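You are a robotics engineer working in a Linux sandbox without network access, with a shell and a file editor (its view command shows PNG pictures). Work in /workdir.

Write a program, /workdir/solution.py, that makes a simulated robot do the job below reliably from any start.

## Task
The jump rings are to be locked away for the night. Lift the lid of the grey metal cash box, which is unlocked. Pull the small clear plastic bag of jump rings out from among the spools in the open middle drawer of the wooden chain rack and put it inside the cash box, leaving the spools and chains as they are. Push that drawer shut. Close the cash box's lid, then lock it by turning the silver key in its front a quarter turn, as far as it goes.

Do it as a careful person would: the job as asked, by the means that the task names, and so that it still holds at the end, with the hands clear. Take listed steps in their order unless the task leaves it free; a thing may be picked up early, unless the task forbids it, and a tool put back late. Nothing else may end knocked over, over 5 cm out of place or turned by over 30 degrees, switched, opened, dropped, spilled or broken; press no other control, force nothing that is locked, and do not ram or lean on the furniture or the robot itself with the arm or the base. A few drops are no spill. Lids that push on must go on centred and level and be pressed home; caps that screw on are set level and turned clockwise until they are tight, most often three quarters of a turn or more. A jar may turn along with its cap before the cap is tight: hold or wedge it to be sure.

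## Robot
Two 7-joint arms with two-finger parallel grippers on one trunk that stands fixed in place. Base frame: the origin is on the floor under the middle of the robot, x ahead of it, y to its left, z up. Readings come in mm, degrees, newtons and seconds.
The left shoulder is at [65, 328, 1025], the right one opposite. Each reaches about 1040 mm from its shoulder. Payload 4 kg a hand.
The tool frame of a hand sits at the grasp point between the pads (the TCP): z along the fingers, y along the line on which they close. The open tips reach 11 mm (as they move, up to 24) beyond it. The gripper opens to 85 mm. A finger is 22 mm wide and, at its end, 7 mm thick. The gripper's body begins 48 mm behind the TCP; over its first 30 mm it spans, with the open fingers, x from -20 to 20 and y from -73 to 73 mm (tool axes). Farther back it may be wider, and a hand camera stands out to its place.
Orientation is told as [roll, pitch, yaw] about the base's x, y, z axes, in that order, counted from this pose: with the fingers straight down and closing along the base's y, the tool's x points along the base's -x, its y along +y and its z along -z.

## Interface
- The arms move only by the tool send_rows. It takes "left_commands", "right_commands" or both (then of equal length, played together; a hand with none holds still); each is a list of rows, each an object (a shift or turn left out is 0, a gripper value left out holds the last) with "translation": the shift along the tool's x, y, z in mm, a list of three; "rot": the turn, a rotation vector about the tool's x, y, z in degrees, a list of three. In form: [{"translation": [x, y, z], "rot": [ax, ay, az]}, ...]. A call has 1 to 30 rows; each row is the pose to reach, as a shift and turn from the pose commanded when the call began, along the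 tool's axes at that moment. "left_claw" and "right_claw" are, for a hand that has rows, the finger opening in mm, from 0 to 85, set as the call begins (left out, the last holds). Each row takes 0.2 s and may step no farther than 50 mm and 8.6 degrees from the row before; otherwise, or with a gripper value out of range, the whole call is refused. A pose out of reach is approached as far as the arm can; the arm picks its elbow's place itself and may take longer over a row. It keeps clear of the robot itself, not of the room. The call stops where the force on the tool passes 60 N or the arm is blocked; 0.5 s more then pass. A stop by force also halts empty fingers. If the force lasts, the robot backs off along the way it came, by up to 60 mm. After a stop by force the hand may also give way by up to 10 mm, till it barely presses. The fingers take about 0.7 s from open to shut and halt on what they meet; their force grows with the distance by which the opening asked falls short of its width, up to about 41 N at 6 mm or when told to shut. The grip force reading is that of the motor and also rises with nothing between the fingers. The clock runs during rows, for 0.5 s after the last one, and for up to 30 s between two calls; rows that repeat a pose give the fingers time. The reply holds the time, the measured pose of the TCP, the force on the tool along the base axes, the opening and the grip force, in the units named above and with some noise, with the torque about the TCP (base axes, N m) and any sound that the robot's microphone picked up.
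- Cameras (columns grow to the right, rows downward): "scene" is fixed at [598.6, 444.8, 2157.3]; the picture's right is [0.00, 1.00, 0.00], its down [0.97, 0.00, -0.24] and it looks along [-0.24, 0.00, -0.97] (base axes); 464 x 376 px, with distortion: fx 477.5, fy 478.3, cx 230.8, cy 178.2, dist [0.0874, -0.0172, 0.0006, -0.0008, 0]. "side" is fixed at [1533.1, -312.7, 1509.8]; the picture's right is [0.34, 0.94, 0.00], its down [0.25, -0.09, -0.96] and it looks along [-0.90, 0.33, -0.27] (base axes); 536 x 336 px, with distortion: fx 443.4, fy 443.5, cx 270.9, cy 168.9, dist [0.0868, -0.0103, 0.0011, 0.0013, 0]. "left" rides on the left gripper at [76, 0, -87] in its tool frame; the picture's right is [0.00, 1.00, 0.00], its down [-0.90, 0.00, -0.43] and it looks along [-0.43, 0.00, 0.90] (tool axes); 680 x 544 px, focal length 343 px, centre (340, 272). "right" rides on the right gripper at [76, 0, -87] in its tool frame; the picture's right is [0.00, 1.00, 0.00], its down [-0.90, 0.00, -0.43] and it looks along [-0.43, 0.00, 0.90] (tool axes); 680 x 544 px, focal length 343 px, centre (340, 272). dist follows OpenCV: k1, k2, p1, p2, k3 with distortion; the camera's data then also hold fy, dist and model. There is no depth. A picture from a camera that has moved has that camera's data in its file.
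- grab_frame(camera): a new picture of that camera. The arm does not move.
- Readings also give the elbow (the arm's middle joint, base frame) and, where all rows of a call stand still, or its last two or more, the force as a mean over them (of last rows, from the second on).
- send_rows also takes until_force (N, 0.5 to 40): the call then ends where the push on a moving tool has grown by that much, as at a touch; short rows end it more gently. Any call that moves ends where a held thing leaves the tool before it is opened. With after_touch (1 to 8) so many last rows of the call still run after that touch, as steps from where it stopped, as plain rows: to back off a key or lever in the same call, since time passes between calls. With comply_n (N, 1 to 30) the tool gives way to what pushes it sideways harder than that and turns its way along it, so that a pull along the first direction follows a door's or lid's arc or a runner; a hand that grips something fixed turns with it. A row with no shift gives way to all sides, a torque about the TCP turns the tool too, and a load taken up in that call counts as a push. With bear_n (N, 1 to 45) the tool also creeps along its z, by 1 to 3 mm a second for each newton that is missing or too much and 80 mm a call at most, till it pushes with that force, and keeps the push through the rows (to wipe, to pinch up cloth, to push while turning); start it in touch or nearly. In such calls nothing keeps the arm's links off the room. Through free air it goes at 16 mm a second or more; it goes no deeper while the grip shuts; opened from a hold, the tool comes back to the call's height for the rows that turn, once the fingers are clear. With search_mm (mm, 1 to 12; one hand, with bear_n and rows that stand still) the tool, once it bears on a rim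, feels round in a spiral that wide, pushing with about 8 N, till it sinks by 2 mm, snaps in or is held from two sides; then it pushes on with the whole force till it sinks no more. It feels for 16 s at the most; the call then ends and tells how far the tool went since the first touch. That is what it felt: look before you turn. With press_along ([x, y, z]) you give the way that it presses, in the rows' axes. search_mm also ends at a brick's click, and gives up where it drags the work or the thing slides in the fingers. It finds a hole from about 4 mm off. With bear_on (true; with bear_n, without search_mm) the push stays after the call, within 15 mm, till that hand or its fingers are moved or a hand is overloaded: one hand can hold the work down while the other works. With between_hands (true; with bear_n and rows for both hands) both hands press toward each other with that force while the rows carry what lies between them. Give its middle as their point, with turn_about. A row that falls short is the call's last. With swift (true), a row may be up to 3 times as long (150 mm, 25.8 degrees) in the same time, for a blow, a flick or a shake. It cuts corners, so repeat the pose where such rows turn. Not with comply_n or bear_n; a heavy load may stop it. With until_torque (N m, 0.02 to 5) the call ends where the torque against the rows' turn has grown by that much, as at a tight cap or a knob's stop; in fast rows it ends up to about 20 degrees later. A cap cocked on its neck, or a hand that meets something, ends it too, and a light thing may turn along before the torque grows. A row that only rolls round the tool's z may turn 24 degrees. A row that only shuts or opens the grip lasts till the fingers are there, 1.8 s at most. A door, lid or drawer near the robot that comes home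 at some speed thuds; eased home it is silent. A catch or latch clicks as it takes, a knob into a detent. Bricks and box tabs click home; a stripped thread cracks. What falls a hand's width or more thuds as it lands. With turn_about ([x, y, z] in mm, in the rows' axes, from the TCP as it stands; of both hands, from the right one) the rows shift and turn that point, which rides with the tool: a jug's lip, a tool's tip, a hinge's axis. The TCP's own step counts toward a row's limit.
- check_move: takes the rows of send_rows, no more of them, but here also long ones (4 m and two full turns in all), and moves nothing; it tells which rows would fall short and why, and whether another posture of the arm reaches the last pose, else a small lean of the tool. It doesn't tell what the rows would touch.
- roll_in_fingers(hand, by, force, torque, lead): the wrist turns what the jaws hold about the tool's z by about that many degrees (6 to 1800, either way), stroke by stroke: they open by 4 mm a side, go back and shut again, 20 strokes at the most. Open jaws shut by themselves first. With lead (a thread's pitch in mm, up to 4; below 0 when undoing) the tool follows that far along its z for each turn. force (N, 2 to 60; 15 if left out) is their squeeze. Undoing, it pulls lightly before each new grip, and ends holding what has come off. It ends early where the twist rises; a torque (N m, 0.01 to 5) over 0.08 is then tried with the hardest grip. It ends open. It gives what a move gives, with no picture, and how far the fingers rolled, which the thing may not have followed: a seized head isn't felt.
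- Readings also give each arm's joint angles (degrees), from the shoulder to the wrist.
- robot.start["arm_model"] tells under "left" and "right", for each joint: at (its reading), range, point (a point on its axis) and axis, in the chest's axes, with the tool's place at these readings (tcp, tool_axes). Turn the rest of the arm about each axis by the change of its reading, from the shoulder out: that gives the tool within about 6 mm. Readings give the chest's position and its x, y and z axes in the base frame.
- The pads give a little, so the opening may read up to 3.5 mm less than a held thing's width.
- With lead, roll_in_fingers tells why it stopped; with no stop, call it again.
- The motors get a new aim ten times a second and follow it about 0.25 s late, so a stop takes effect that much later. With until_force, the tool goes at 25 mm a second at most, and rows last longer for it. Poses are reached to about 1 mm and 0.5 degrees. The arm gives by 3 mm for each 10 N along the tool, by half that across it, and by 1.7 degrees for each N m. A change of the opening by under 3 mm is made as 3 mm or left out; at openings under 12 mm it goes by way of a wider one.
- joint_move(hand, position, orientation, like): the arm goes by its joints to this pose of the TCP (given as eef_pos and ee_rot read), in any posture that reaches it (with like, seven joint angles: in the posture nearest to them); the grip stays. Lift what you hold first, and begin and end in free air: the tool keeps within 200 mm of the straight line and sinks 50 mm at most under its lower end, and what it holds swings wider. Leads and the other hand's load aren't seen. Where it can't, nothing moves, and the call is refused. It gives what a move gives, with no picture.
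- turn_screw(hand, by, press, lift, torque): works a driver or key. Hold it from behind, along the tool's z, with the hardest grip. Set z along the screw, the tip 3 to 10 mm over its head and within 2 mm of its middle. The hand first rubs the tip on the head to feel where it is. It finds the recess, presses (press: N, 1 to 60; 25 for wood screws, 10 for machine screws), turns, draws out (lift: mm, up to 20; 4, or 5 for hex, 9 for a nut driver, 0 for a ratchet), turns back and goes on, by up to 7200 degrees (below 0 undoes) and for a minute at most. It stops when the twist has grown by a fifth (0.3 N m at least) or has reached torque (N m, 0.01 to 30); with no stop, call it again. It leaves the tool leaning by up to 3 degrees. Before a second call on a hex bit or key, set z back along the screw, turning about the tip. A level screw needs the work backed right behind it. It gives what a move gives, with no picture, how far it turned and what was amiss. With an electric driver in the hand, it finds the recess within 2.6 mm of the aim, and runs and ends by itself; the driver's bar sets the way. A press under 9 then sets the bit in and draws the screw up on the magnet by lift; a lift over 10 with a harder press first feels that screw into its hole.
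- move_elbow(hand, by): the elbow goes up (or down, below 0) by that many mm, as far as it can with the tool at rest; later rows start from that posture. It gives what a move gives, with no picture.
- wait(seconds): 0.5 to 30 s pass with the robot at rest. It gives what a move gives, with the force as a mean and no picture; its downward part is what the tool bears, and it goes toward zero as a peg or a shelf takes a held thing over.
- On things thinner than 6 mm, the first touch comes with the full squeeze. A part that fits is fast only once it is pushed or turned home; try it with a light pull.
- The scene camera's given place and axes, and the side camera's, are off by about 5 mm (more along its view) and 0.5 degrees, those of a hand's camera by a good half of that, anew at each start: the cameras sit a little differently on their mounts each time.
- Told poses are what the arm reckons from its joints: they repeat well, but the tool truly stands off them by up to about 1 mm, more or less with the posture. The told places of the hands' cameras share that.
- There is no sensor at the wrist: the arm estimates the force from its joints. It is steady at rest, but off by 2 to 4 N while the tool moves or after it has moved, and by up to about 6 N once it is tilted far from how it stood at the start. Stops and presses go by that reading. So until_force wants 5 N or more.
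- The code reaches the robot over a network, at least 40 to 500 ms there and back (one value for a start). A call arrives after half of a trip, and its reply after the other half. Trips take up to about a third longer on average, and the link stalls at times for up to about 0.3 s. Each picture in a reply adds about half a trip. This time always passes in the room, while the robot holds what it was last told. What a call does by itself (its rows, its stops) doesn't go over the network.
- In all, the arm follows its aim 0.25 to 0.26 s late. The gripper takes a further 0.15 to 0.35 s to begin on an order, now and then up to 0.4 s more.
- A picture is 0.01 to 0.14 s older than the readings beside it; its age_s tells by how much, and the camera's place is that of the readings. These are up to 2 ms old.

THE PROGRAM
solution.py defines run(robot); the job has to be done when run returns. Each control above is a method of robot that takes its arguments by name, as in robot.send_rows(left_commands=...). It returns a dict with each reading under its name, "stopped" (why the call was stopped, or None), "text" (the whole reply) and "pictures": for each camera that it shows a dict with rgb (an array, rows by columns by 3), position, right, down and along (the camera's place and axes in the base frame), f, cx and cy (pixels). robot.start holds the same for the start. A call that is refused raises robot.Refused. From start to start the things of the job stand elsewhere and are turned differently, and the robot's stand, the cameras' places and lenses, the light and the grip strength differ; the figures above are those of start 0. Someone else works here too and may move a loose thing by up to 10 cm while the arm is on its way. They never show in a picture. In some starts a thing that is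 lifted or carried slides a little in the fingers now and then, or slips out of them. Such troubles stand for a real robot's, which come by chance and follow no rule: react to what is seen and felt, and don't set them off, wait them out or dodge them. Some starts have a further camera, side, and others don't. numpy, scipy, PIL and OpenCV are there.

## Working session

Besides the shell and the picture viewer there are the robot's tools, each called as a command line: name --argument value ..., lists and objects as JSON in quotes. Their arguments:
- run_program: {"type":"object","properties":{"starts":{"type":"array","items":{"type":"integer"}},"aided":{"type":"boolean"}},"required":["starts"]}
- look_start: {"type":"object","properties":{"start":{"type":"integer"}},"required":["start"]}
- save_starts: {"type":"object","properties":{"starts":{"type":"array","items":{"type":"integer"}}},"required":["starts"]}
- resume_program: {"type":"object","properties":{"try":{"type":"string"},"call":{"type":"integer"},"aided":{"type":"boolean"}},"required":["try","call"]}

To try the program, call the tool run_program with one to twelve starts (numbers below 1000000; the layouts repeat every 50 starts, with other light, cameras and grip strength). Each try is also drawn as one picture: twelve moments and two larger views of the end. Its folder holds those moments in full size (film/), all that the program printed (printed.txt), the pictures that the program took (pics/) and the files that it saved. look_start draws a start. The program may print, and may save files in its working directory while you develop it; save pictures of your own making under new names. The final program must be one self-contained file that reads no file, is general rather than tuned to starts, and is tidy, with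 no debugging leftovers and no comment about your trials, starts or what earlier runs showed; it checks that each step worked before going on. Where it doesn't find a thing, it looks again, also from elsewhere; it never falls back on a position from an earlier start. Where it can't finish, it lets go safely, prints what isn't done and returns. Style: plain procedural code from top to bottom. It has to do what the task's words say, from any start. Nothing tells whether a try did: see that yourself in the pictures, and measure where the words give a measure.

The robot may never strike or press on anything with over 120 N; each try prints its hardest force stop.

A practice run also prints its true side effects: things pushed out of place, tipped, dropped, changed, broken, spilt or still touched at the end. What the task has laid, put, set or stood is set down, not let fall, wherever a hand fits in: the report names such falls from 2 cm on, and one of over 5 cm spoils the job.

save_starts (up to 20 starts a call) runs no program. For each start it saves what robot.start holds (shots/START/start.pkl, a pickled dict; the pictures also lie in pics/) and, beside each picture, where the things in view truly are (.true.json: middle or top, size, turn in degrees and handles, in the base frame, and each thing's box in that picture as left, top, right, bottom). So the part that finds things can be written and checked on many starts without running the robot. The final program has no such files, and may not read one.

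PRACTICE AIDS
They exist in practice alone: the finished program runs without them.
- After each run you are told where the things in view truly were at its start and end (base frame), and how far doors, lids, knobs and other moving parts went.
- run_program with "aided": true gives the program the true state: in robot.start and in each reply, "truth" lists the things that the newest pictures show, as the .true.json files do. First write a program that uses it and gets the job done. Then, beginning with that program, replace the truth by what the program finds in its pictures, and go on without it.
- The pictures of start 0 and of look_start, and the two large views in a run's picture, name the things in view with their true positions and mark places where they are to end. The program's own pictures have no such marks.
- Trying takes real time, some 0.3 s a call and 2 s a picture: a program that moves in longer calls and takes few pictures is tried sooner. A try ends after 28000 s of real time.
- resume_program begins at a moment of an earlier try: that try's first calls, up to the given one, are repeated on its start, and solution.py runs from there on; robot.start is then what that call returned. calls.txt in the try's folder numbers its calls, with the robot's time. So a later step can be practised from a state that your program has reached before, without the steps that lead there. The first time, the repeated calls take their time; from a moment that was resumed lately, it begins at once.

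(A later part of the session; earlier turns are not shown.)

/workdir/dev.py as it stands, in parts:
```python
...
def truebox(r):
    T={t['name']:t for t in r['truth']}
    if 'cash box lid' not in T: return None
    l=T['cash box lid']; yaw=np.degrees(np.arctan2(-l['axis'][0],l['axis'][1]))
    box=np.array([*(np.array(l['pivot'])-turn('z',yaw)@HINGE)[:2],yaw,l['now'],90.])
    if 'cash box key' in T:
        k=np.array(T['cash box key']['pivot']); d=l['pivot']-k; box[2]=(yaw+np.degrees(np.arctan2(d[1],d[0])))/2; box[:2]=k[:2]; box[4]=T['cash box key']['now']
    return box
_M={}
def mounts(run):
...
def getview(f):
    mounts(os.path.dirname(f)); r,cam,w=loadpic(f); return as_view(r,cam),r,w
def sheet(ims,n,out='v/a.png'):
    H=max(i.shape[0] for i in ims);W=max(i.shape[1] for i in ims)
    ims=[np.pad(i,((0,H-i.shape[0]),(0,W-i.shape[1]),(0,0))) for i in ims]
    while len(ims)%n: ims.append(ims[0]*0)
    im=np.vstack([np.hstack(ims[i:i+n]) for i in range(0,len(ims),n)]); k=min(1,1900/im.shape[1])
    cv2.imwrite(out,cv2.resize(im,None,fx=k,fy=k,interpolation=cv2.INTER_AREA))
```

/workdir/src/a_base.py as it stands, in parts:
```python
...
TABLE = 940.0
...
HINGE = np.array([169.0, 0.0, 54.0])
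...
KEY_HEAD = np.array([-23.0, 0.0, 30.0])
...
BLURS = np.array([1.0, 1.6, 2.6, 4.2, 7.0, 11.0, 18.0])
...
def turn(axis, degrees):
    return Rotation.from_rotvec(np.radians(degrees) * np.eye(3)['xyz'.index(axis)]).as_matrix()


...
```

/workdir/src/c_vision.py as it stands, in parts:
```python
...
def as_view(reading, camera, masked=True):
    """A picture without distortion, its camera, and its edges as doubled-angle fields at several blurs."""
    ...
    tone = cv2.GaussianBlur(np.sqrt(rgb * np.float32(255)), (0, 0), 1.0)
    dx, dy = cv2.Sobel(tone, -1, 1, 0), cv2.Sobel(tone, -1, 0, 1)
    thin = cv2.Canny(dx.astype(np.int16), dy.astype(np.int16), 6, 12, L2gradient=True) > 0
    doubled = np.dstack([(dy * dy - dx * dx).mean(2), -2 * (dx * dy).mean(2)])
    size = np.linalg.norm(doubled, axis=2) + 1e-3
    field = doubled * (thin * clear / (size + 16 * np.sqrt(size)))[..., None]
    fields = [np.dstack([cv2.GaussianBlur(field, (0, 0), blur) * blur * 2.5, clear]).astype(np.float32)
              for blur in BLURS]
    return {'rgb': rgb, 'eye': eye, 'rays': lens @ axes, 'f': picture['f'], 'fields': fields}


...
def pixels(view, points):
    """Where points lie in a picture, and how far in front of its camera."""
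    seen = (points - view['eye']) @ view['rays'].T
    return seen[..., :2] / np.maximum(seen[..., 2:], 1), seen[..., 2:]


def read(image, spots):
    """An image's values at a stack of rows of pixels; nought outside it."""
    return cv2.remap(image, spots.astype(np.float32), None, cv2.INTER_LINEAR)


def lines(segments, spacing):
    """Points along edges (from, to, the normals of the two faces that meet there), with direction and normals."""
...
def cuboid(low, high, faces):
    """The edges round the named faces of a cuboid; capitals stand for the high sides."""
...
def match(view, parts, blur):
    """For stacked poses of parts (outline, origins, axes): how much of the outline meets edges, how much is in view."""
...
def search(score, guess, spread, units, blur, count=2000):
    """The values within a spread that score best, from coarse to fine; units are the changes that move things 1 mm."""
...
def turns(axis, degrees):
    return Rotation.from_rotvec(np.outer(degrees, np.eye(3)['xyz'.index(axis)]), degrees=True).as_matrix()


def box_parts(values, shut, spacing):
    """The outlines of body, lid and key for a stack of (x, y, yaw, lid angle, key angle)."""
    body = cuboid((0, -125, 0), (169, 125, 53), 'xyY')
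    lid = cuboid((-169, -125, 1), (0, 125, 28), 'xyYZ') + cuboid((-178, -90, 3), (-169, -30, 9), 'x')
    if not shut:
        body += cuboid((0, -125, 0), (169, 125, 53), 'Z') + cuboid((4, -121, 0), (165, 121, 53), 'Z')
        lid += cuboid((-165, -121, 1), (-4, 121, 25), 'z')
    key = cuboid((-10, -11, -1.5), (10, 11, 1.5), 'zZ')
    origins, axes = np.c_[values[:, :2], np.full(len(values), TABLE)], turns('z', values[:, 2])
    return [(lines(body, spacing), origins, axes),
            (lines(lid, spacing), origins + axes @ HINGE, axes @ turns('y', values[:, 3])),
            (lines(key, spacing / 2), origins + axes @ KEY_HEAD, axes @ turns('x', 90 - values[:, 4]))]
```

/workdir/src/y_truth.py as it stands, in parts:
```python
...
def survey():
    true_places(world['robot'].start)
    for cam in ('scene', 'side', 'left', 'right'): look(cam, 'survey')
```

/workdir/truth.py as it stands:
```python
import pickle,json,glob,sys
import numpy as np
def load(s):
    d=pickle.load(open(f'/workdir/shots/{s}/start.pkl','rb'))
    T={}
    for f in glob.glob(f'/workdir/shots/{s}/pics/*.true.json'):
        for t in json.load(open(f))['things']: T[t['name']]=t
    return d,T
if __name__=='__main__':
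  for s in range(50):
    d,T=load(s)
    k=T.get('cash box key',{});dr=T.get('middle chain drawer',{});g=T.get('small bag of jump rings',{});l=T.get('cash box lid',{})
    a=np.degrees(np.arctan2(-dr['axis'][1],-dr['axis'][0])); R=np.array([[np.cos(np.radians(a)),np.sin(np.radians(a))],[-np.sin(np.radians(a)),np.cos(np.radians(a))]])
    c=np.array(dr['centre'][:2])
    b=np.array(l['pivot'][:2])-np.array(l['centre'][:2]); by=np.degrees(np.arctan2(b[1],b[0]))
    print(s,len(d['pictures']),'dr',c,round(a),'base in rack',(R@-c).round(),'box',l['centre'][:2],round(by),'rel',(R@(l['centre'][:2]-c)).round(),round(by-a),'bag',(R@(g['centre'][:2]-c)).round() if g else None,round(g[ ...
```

```bash
cd /workdir; python - <<'E'
import re
p='src/c_vision.py'; s=open(p).read()
a=s.index('def box_parts')
s=s[:a]+'''def box_parts(values, spacing):
    """The outlines of body, lid and key for a stack of (x, y, z, yaw, lid angle, key angle)."""
    shut = np.median(values[:, 4]) < 10
    body = cuboid((1, -124.5, 0.5), (169.5, 124.5, 53.5), 'xXyY' if shut else 'xyYZ')
    lid = cuboid((-168, -124.5, 1.5), (0, 124.5, 28), 'xXyYZ' if shut else 'xyYzZ')
    lid += cuboid((-177.5, -88, 3), (-168, -32, 8), 'xz')
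    if not shut:
        body += cuboid((4, -121.5, 0), (166.5, 121.5, 53.5), 'Z') + cuboid((166.5, -121.5, 3.5), (169, 121.5, 53.5), 'x')
        lid += cuboid((-165, -121.5, 1.5), (-3, 121.5, 25), 'z')
    key = cuboid((-9.5, -10.3, -1.5), (9.5, 10.3, 1.5), 'zZ')
    origins, axes = values[:, :3], turns('z', values[:, 3])
    return [(lines(body, spacing), origins, axes),
            (lines(lid, spacing), origins + axes @ HINGE, axes @ turns('y', values[:, 4])),
            (lines(key, spacing / 2), origins + axes @ KEY_HEAD, axes @ turns('x', 90 - values[:, 5]))]


def fit(views, parts_of, guess, spread, blur, count=2000):
    """The place of a thing that suits some views best, and the share of its outline in view that meets edges."""
    def score(values, blur):
        parts = parts_of(values, np.clip(3 * blur, 6, 40))
        return sum(match(view, parts, blur)[0] for view in views)
    values = search(score, np.array(guess, float), np.array(spread), (1, 1, 1, 0.45, 0.4, 3)[:len(guess)], blur, count)
    met, shown = np.sum([match(view, parts_of(values[None], 4), 1.0) for view in views], 0)[:, 0]
    return values, met / max(shown, 100)
'''
open(p,'w').write(s)
p='dev.py'; s=open(p).read()
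s=s.replace("    return box\n","    return np.r_[box[:2],TABLE,box[2:]]\n")
open(p,'w').write(s)
E
cat > tglob.py <<'E'
from dev import *
from truth import load
def show(n,v,q,t,t0):
    e=v-t; e[3]=(e[3]+180)%360-180; print(n,e[:4],'q %.2f'%q,'BAD' if np.abs(e[:2]).max()>25 else '','%.1fs'%(time.process_time()-t0),flush=True)
def glob_box(views): return fit(views,box_parts,(550,100,TABLE,0,0,90),(500,800,0,85,0,0),16,100000)
if sys.argv[1]=='shots':
  for s in map(int,sys.argv[2:]) if sys.argv[2:] else range(50):
    d,T=load(s); t=truebox({'truth':list(T.values())}); t0=time.process_time()
    v,q=glob_box([as_view(d,'scene')]); show(s,v,q,t,t0)
else:
  for run in sorted(glob.glob('runs/00[89]*')):
    t0=time.process_time(); X=[getview(f) for f in sorted(glob.glob(run+'/*survey.png')) if 'side' not in f]
    t=truebox({'truth':sum([x[1]['truth'] for x in X],[])}); v,q=glob_box([x[0] for x in X]); show(run,v,q,t,t0)
E
python tglob.py runs > o1.txt & python tglob.py shots > o2.txt; wait; cat o1.txt; paste - - < o2.txt
```

```text
runs/008_start12 [3.2 0.6 0.  0.2] q 0.45  5.5s
runs/008_start14 [-3.4 -0.   0.  -0.1] q 0.35  5.6s
runs/008_start22 [ 2.2 -1.6  0.   0. ] q 0.42  5.2s
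runs/008_start39 [0.6 0.6 0.  0.3] q 0.47  5.4s
runs/008_start46 [-0.6 -6.1  0.   0.6] q 0.37  5.5s
runs/008_start47 [ 0.7  0.2  0.  -1.8] q 0.36  5.3s
runs/009_start100 [0.9 2.9 0.  0.2] q 0.42  4.9s
runs/009_start107 [ 3.2  4.7  0.  -0.1] q 0.36  4.7s
runs/009_start108 [0.2 1.5 0.  0.3] q 0.43  4.4s
runs/009_start112 [-0.1  4.2  0.   0.2] q 0.45  4.5s
runs/009_start113 [ 3.   4.8  0.  -0.3] q 0.37  4.8s
runs/009_start121 [-4.2 -2.4  0.   0.1] q 0.42  4.8s
runs/009_start125 [ 4.1 -7.1  0.  -0.2] q 0.31  4.7s
runs/009_start133 [0.4 2.2 0.  0.4] q 0.41  4.7s
runs/009_start136 [ 3.4 -1.1  0.  -0.2] q 0.41  4.6s
runs/009_start139 [ 8.7 -3.9  0.   0.2] q 0.34  4.5s
runs/009_start142 [ 2.1  1.7  0.  -0.3] q 0.42  4.6s
runs/009_start147 [-3.8  4.7  0.  -0.1] q 0.41  4.4s
0 [-158.9  476.7    0.   -10.2] q 0.42 BAD 1.9s	1 [-211.2   34.7    0.    -6.1] q 0.52 BAD 2.0s
2 [ 12.4 417.6   0.   -5.1] q 0.48 BAD 1.9s	3 [-104.9  476.5    0.   -14.4] q 0.47 BAD 1.9s
4 [ 3.8 12.   0.   0.1] q 0.40  1.9s	5 [-13.7 452.5   0.   -8.7] q 0.45 BAD 1.9s
6 [-30.5 537.    0.    8.3] q 0.47 BAD 1.8s	7 [  2.2 406.7   0.   -8. ] q 0.44 BAD 1.9s
8 [-129.    80.1    0.   -20.6] q 0.35 BAD 1.9s	9 [-65.4 398.2   0.    4.6] q 0.40 BAD 1.8s
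10 [279.5 106.5   0.  -12.1] q 0.46 BAD 1.9s	11 [-19.1 450.5   0.  -10. ] q 0.38 BAD 1.9s
12 [329.4 215.3   0.   -6.5] q 0.52 BAD 1.8s	13 [ 341.3 -380.2    0.     0.2] q 0.30 BAD 2.0s
14 [ 47.8 417.6   0.    5.8] q 0.48 BAD 2.0s	15 [-24.4 411.9   0.  -13.2] q 0.37 BAD 2.0s
16 [-59.1 445.    0.    0.8] q 0.59 BAD 2.0s	17 [-214.2   94.     0.    -3.8] q 0.44 BAD 1.9s
18 [-43.8 431.4   0.  -10.5] q 0.46 BAD 1.9s	19 [ 66.4 432.2   0.   -2.7] q 0.49 BAD 1.8s
20 [-54.9 141.6   0.   -3.6] q 0.42 BAD 1.8s	21 [14.7  1.   0.   0.6] q 0.42  1.8s
22 [ 3.4 10.   0.  -0. ] q 0.42  1.7s	23 [-81.9 457.7   0.   -5.7] q 0.45 BAD 1.7s
24 [-30.5 397.5   0.  -14. ] q 0.46 BAD 1.7s	25 [ 5.7  1.5  0.  -1.1] q 0.51  1.7s
26 [-40.6 504.    0.  -13. ] q 0.51 BAD 1.7s	27 [-50.2 452.2   0.  -16.1] q 0.31 BAD 1.8s
28 [  5.4 -21.4   0.    0.7] q 0.53  1.8s	29 [ 4.3 -7.4  0.   0.6] q 0.46  1.9s
30 [-90.7 391.7   0.  -10.2] q 0.34 BAD 1.8s	31 [-13.2   6.2   0.   -0.5] q 0.51  1.8s
32 [-12.2 567.4   0.   13. ] q 0.41 BAD 1.8s	33 [-86.1 504.1   0.  -15.2] q 0.37 BAD 1.9s
34 [214.7 485.8   0.  -15.7] q 0.47 BAD 1.8s	35 [-80.5 146.9   0.  -15.7] q 0.43 BAD 1.8s
36 [326.1 146.    0.    9.9] q 0.57 BAD 1.8s	37 [293.  129.    0.  -15.9] q 0.45 BAD 1.8s
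38 [  2.6 -11.8   0.    0.1] q 0.46  1.7s	39 [260.8 336.    0.    9.3] q 0.54 BAD 1.7s
40 [-1.5  4.2  0.  -0.1] q 0.44  1.7s	41 [-1.2  2.5  0.  -0.6] q 0.43  1.7s
42 [-65.6 249.2   0.   -0.9] q 0.43 BAD 1.7s	43 [ 73.  463.3   0.    2.4] q 0.54 BAD 1.8s
44 [-37.9 424.3   0.  -26.7] q 0.30 BAD 1.8s	45 [251.6   9.    0.    4.8] q 0.30 BAD 1.8s
46 [-358.3  453.7    0.    -6.3] q 0.39 BAD 1.7s	47 [ 59.7 346.9   0.   -0.3] q 0.45 BAD 1.7s
48 [ 349.4 -448.9    0.    -2.5] q 0.32 BAD 1.8s	49 [-119.1  487.9    0.   -14. ] q 0.45 BAD 1.8s
```

```bash
cd /workdir; python - <<'E'
p='src/c_vision.py'; s=open(p).read()
s=s.replace("""    return {'rgb': rgb, 'eye': eye, 'rays': lens @ axes, 'f': picture['f'], 'fields': fields}""",
"""    busy = cv2.GaussianBlur(np.sqrt(size), (0, 0), 2) / tone.mean(2).clip(30)
    warmth = np.log((tone[..., 0] + 5) / (tone[..., 2] + 5))
    grey = np.clip(1.5 - busy / 0.12, 0, 1) * np.clip(1.5 - warmth / 0.06, 0, 1) * clear
    return {'rgb': rgb, 'eye': eye, 'rays': lens @ axes, 'f': picture['f'], 'fields': fields, 'grey': grey}""")
open(p,'w').write(s)
E
cat > t4.py <<'E'
from dev import *
ims=[]
for f in sorted(glob.glob('runs/009*/01*survey.png'))[:6]+sorted(glob.glob('runs/009*/04*survey.png'))[:6]:
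    v,r,w=getview(f); a=np.hstack([v['rgb'][:,:,::-1],np.dstack([(v['grey']*255).astype(np.uint8)]*3)]); ims.append(cv2.resize(a,(630,250),interpolation=cv2.INTER_AREA))
sheet(ims,3)
E
python t4.py
```

```text
(no output)
```

View /workdir/v/a.png

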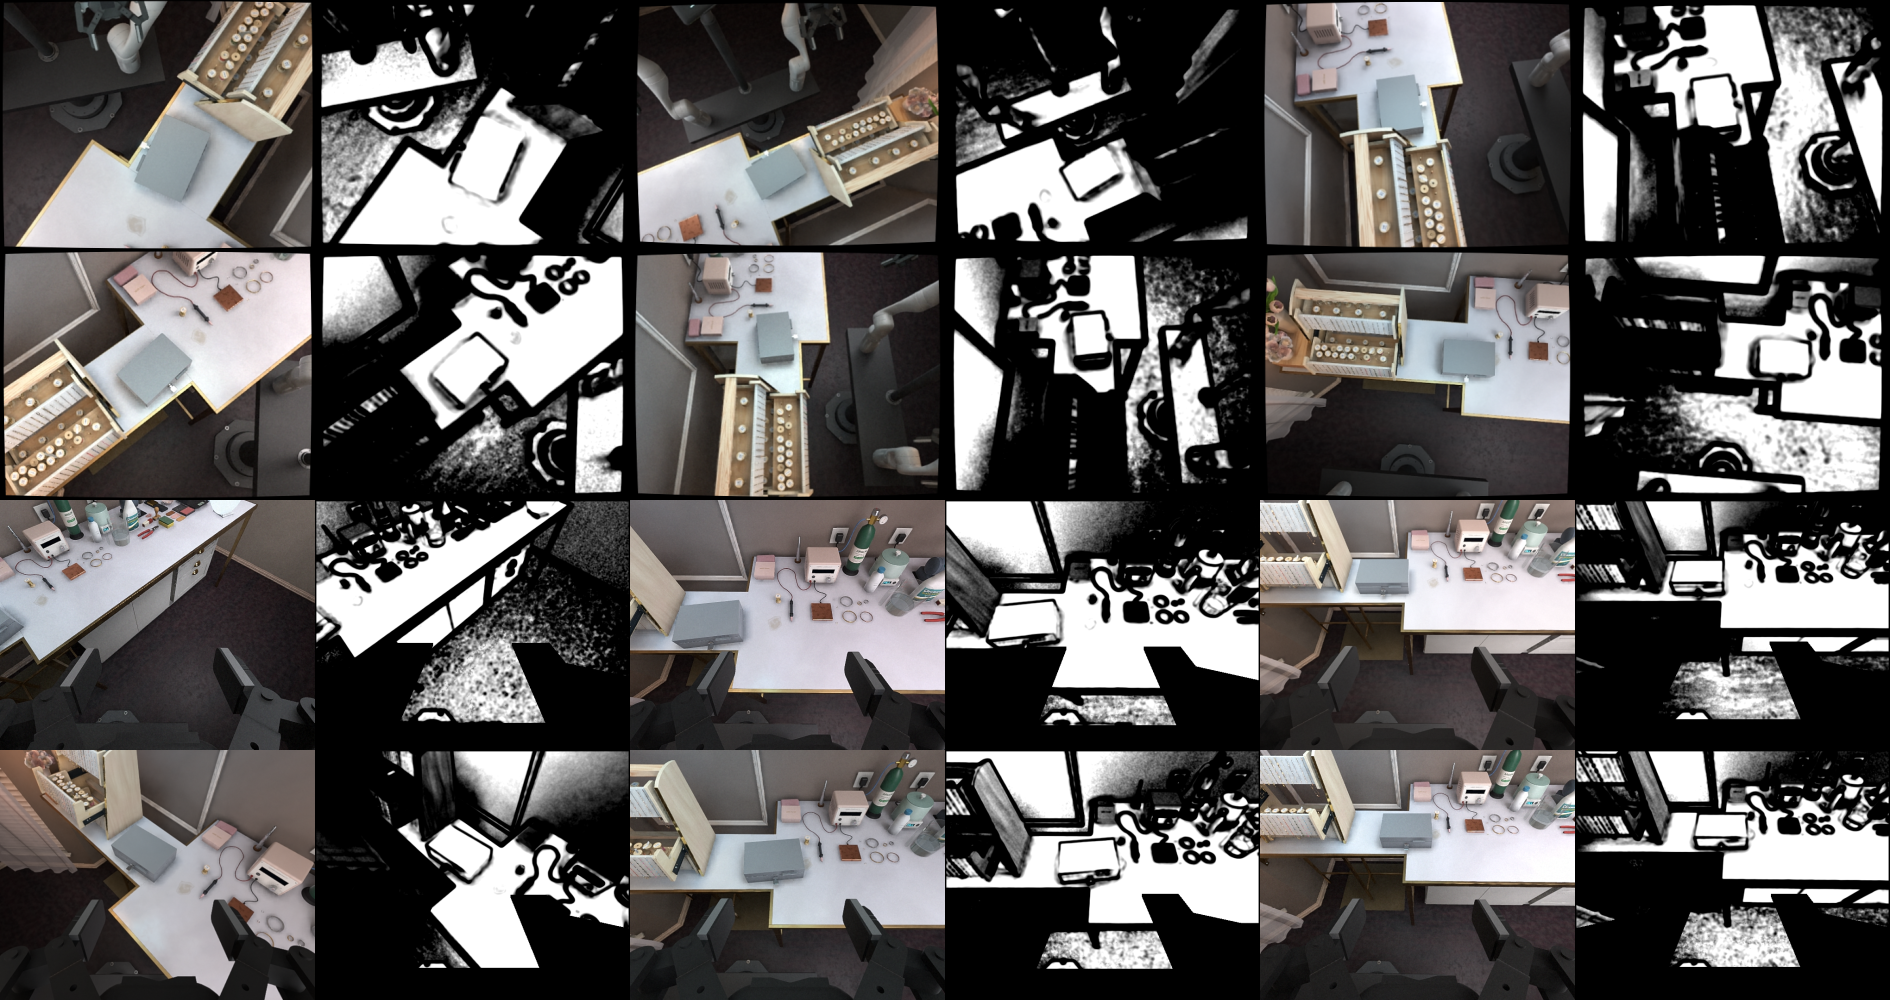

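```bash
cd /workdir; python - <<'E'
p='src/c_vision.py'; s=open(p).read()
a=s.index('def fit(')
s=s[:a]+'''def fit(views, parts_of, guess, spread, blur, count=2000, weigh=None):
    """The place of a thing that suits some views best, and the share of its outline in view that meets edges."""
    def score(values, blur):
        parts = parts_of(values, np.clip(3 * blur, 6, 40))
        return sum(match(view, parts, blur)[0] * (weigh(view, values) if weigh else 1) for view in views)
    values = search(score, np.array(guess, float), np.array(spread), (1, 1, 1, 0.45, 0.4, 3)[:len(guess)], blur, count)
    met, shown = np.sum([match(view, parts_of(values[None], 4), 1.0) for view in views], 0)[:, 0]
    return values, met / max(shown, 100)


def greyness(view, values, points):
    """How plain and grey a picture is at points of a thing, for a stack of places."""
    spots, _ = pixels(view, values[:, None, :3] + np.array(points) @ turns('z', values[:, 3]).transpose(0, 2, 1))
    return read(view['grey'], spots).mean(1)


def grey_lid(view, values):
    return greyness(view, values, [(x, y, 82) for x in (30, 85, 140) for y in (-90, -30, 30, 90)])
'''
open(p,'w').write(s)
E
sed -i 's/16,100000)/16,100000,grey_lid)/; s/glob_box(\[as_view(d,.scene.)\])/glob_box([as_view(d,c) for c in ("scene","left","right")])/; s/^if sys.argv\[1\]==.shots.:/world["mount"]={h:np.zeros(3) for h in HANDS}\n&/' tglob.py
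(python tglob.py shots > o2.txt &) ; python - <<'E'
import sys; sys.path.insert(0,'/workdir')
from dev import *
ims=[cv2.resize(cv2.imread(f),None,fx=1.4,fy=1.4,interpolation=cv2.INTER_CUBIC) for f in ['runs/009_start133/09_left_rackover2.png','runs/009_start133/16_left_rackpush.png','runs/009_start133/17_left_rackshut.png','runs/009_start108/03_left_survey.png']]
sheet(ims,2)
E
```

```text
(no output)
```

View /workdir/v/a.png

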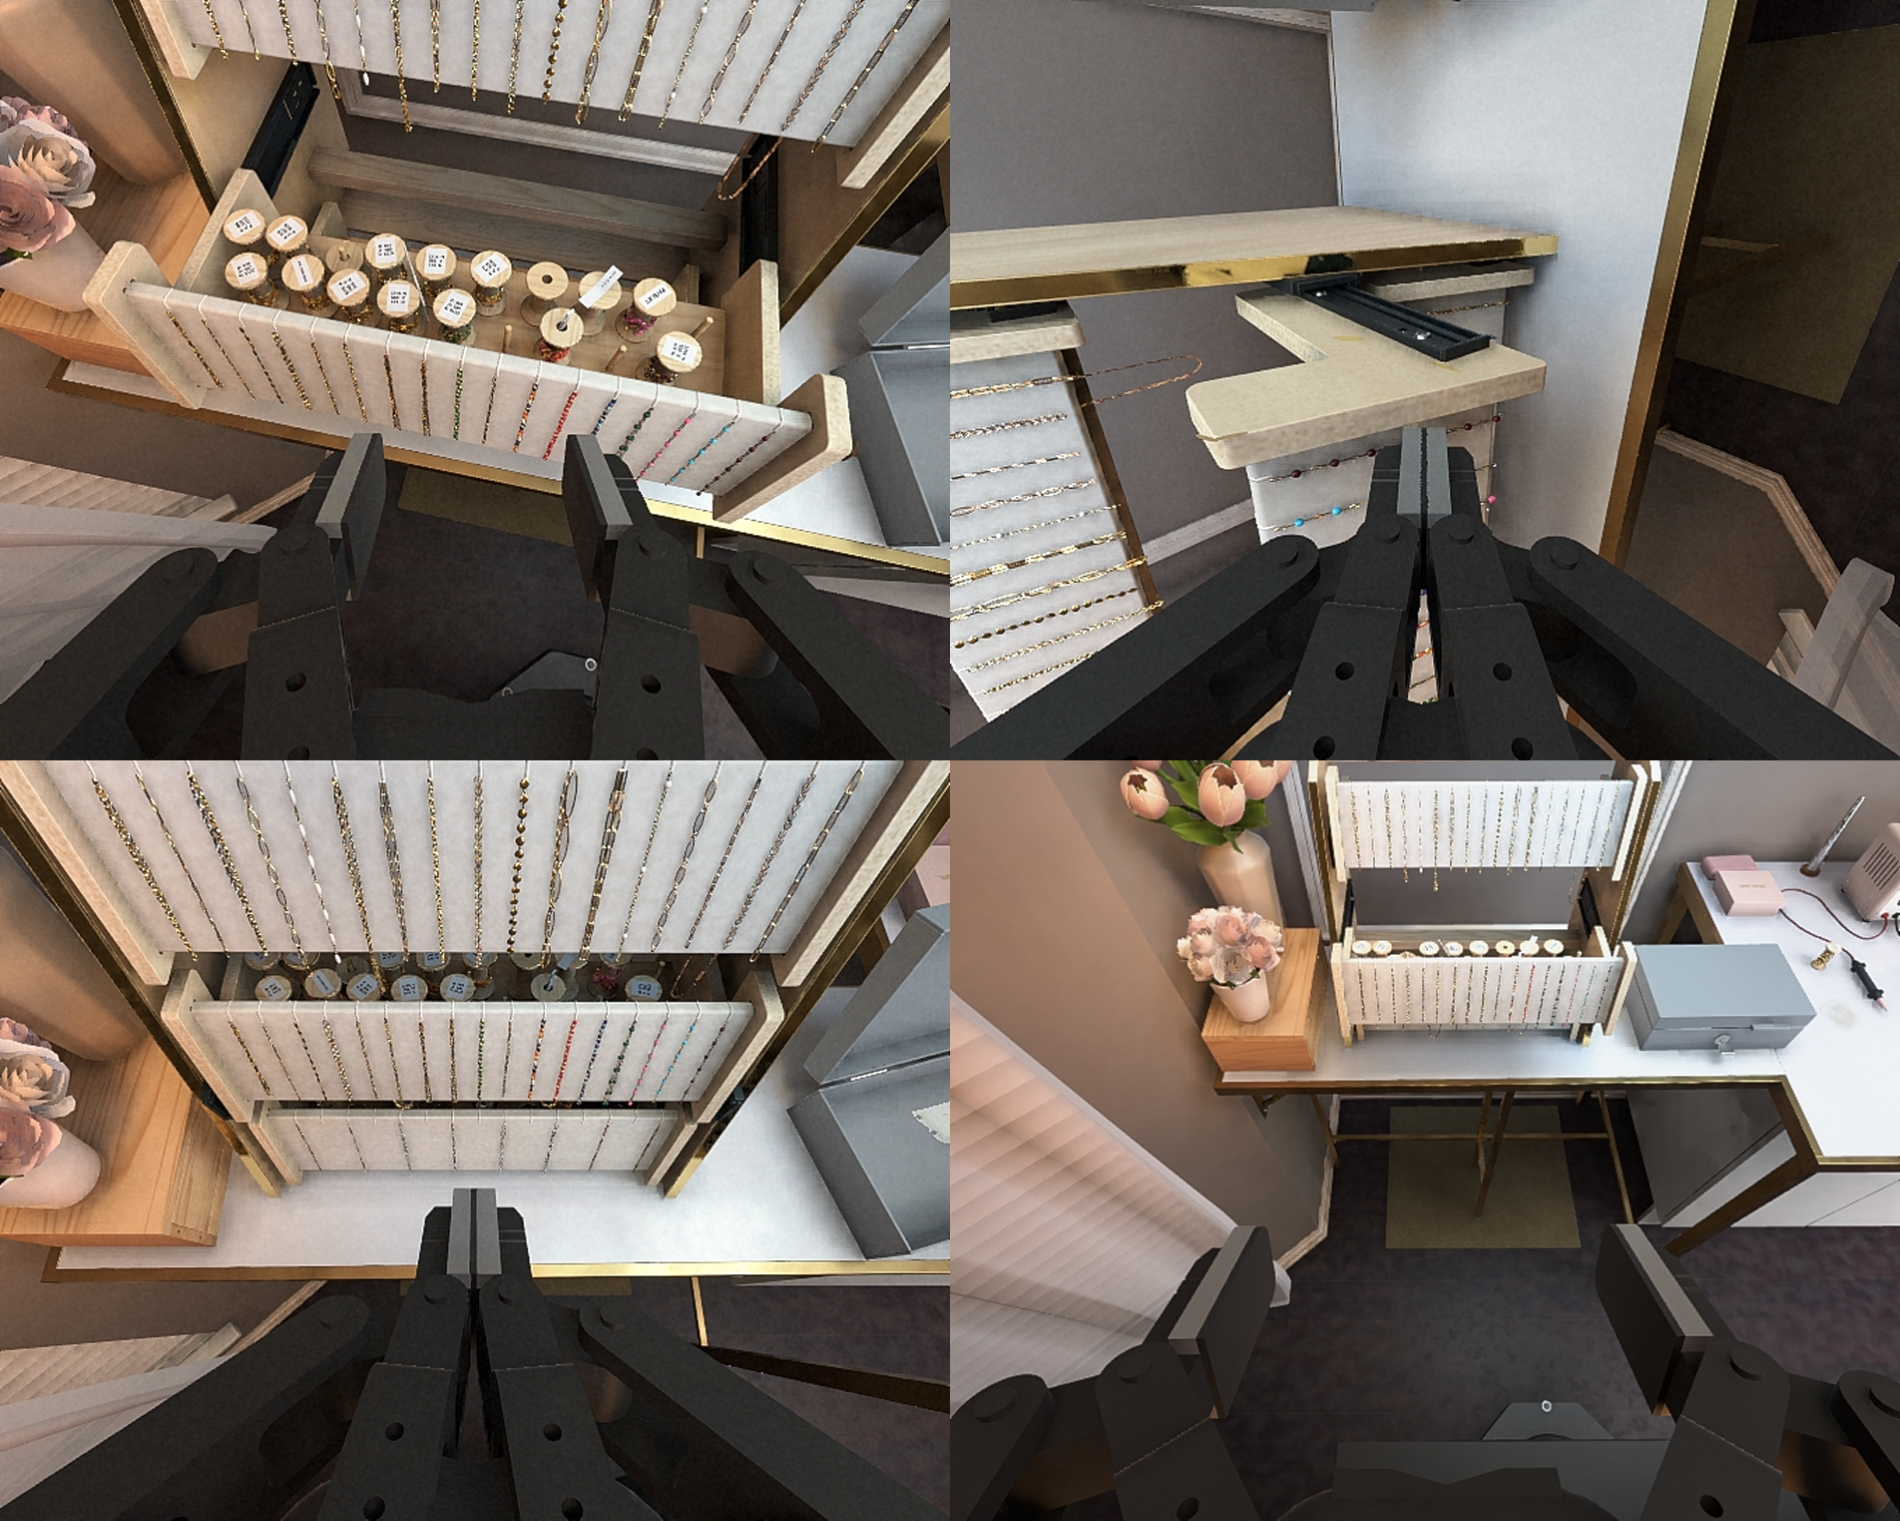

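```bash
cd /workdir; paste - - < o2.txt | grep BAD; cat >> dev.py <<'E'
def truerack(r,w):
    T={t['name']:t for t in r['truth']}; k=w['rack']
    return np.array([k[0],k[1],TABLE,k[2],T['middle chain drawer']['now'] if 'middle chain drawer' in T else k[3]])
E
cat > track0.py <<'E'
from dev import *
V=[]
for f in sorted(glob.glob('runs/00[89]*/*.png')):
    if not re.search('survey|rack|05_|15_',f): continue
    if 'side' in f or 'scene' in f: continue
    v,r,w=getview(f); v['fields']=v['fields'][:2]; del v['rgb']; V.append((v,truerack(r,w)))
print(len(V))
import dev; dev.BLURS=BLURS[:2]
X,Z=np.meshgrid(np.arange(-90,350,1.),np.arange(430,-10,-1.))
def lab(im):
    im=cv2.resize(im,None,fx=2,fy=2,interpolation=cv2.INTER_CUBIC); im=cv2.cvtColor(im,cv2.COLOR_GRAY2BGR)
    for x in range(-50,350,50): cv2.line(im,((x+90)*2+1,0),((x+90)*2+1,880),(0,70,0)); cv2.putText(im,str(x),((x+90)*2,12),0,.45,(0,255,255))
    for z in range(0,430,50): cv2.line(im,(0,(430-z)*2+1),(880,(430-z)*2+1),(0,70,0)); cv2.putText(im,str(z),(0,(430-z)*2),0,.45,(0,255,255))
    return im
ims=[]
A=0;N=0
for v,k in V:
    if k[4]<100: continue
    o=np.zeros((12,4,3),np.float32); o[:,0,1]=np.linspace(-160,160,12); o[:,1,1]=1; o[:,2,0]=1; o[:,3,0]=-1
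    R=turn('z',k[3]); org=k[:3]+np.c_[X.ravel(),0*X.ravel(),Z.ravel()]@R.T
    a=np.hstack([match(v,[(o,b,np.tile(R,(len(b),1,1)))],.5) for b in np.array_split(org,8)]); A=A+a[0]; N=N+a[1]
M=(A/(N+60)).reshape(X.shape); ims.append(lab((np.clip(M/M.max(),0,1)**2*255).astype(np.uint8)))
from scipy.ndimage import maximum_filter
pk=np.argwhere((M==maximum_filter(M,5))&(M>0.14)); print([(int(X[i,j]),int(Z[i,j]),round(float(M[i,j]),2)) for i,j in pk])
for y in (-185,-205,172):
    A=0;N=0
    for v,k in V:
        if k[4]<100: continue
        P=k[:3]+np.dstack([X,0*X+y,Z])@turn('z',k[3]).T; uv,d=pixels(v,P); F=read(v['fields'][0],uv); w=F[...,2]*(d[...,0]>50)
        A=A+np.hypot(F[...,0],F[...,1])*w; N=N+w
    M=A/(N+5); ims.append(lab((np.clip(M/.45,0,1)**2*255).astype(np.uint8)))
sheet(ims,2)
E
time python track0.py
```

```text
0 [-1.7 -2.   0.   0.1] q 0.45  4.9s	1 [-184.2 -224.5    0.    -6.9] q 0.23 BAD 5.1s
2 [ 4.5  8.   0.  -0. ] q 0.38  5.0s	3 [-230.3 -139.8    0.   -14.6] q 0.21 BAD 5.0s
198
[(18, 430, 0.15), (58, 430, 0.19), (320, 430, 0.19), (75, 428, 0.16), (22, 427, 0.15), (67, 425, 0.19), (122, 424, 0.29), (305, 424, 0.17), (98, 422, 0.21), (74, 421, 0.19), (86, 421, 0.15), (131, 420, 0.29), (78, 419, 0.18), (105, 418, 0.21), (288, 417, 0.19), (95, 416, 0.16), (283, 415, 0.2), (144, 414, 0.28), (45, 413, 0.16), (89, 413, 0.2), (102, 412, 0.16), (117, 412, 0.21), (273, 411, 0.19), (270, 410, 0.19), (123, 409, 0.19), (157, 408, 0.26), (129, 406, 0.18), (103, 405, 0.23), (255, 404, 0.18), (61, 403, 0.14), (108, 402, 0.24), (137, 402, 0.18), (170, 402, 0.25), (68, 399, 0.14), (116, 398, 0.24), (131, 398, 0.14), (180, 397, 0.24), (138, 396, 0.17), (148, 396, 0.19), (141, 395, 0.18), (123, 394, 0.24), (160, 390, 0.23), (135, 388, 0.25), (166, 387, 0.23), (201, 387,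 0.22), (206, 385, 0.28), (174, 383, 0.22), (146, 382, 0.26), (163, 382, 0.16), (195, 380, 0.23), (101, 379, 0.16), (201, 378, 0.16), (186, 377, 0.29), (105, 376, 0.17), (157, 376, 0.24), (210, 376, 0.14), (179, 374, 0.23), (229, 373, 0.19), (114, 371, 0.18), (107, 370, 0.14), (168, 370, 0.31), (187, 369, 0.15), (237, 369, 0.2), (202, 368, 0.22), (240, 368, 0.2), (243, 367, 0.19), (177, 365, 0.22), (182, 362, 0.23), (251, 362, 0.16), (135, 357, 0.36), (191, 357, 0.23), (227, 356, 0.16), (262, 356, 0.16), (239, 351, 0.16), (259, 351, 0.15), (203, 350, 0.26), (281, 347, 0.14), (291, 341, 0.14), (176, 338, 0.15), (300, 338, 0.15), (303, 337, 0.15), (185, 334, 0.15), (347, 296, 0.15), (341, 295, 0.15), (-48, 294, 0.15), (329, 293, 0.15), (348, 292, 0.14), (338, 289, 0.15), (-46, 288, 0.15), (97, 279, 0.2), (110, 268, 0.38), (-48, 258, 0.15), (-40, 258, 0.17), (-22, 254, 0.14), (-38, 253, 0.17), (-42, 250, 0.17), (-30, 242, 0.23), (-26, 242, 0.24), (-33, 239, 0.24), (-29, 231, 0.35), (-19, 228, 0.45), (71, 221, 0.15), (-10, 220, 0.18), (-22, 213, 0.17), (-12, 212, 0.27), (-4, 209, 0.15), (76, 197, 0.16), (-5, 196, 0.2), (-15, 195, 0.19), (122, 194, 0.14), (40, 188, 0.17), (126, 185, 0.14), (70, 184, 0.21), (79, 183, 0.16), (133, 183, 0.15), (45, 180, 0.16), (76, 178, 0.15), (129, 178, 0.14), (-90, 177, 0.15), (80, 176, 0.18), (138, 176, 0.16), (-76, 171, 0.17), (144, 171, 0.17), (132, 169, 0.15), (82, 166, 0.16), (83, 163, 0.16), (149, 163, 0.17), (-76, 162, 0.17), (-66, 161, 0.16), (128, 161, 0.18), (141, 160, 0.16), (153, 160, 0.17), (121, 158, 0.16), (138, 152, 0.19), (163, 150, 0.17), (-50, 145, 0.3), (126, 144, 0.15), (87, 142, 0.27), (151, 141, 0.18), (128, 138, 0.15), (139, 136, 0.18), (162, 135, 0.2), (89, 134, 0.25), (-71, 133, 0.21), (141, 133, 0.18), (-79, 129, 0.17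), (-70, 129, 0.2), (185, 127, 0.19), (166, 124, 0.2), (149, 123, 0.18), (162, 123, 0.19), (-58, 119, 0.18), (-68, 116, 0.21), (196, 115, 0.2), (138, 114, 0.15), (148, 113, 0.14), (-73, 112, 0.15), (159, 112, 0.17), (198, 112, 0.2), (-50, 111, 0.19), (94, 111, 0.17), (173, 108, 0.22), (-57, 107, 0.16), (95, 106, 0.18), (175, 104, 0.22), (96, 103, 0.18), (-56, 102, 0.16), (97, 99, 0.18), (-79, 98, 0.15), (215, 96, 0.27), (-65, 95, 0.19), (98, 94, 0.17), (-51, 93, 0.22), (189, 92, 0.29), (221, 90, 0.27), (-72, 88, 0.16), (148, 88, 0.19), (-64, 85, 0.18), (225, 85, 0.27), (-73, 84, 0.16), (-51, 84, 0.21), (-36, 83, 0.15), (-18, 83, 0.15), (-63, 82, 0.18), (160, 82, 0.19), (101, 79, 0.16), (153, 78, 0.19), (-51, 77, 0.22), (188, 77, 0.28), (-1, 72, 0.15), (-69, 70, 0.17), (-90, 69, 0.15), (103, 69, 0.14), (-1, 68, 0.14), (-78, 67, 0.18), (-86, 64, 0.15), (-51, 61, 0.22), (-74, 58, 0.19), (-51, 57, 0.22), (245, 53, 0.17), (1, 52, 0.16), (-89, 51, 0.16), (-75, 51, 0.21), (210, 50, 0.22), (247, 50, 0.17), (-85, 47, 0.16), (214, 46, 0.22), (252, 43, 0.16), (-79, 41, 0.17), (-56, 41, 0.29), (254, 40, 0.16), (256, 37, 0.16), (268, 35, 0.16), (-51, 32, 0.31), (171, 22, 0.23), (269, 18, 0.14), (186, 16, 0.35), (271, 15, 0.14), (189, 9, 0.35), (-51, 2, 0.47), (-36, -2, 0.36)]
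real	1m7.600s
user	1m11.086s
sys	0m2.503s
```

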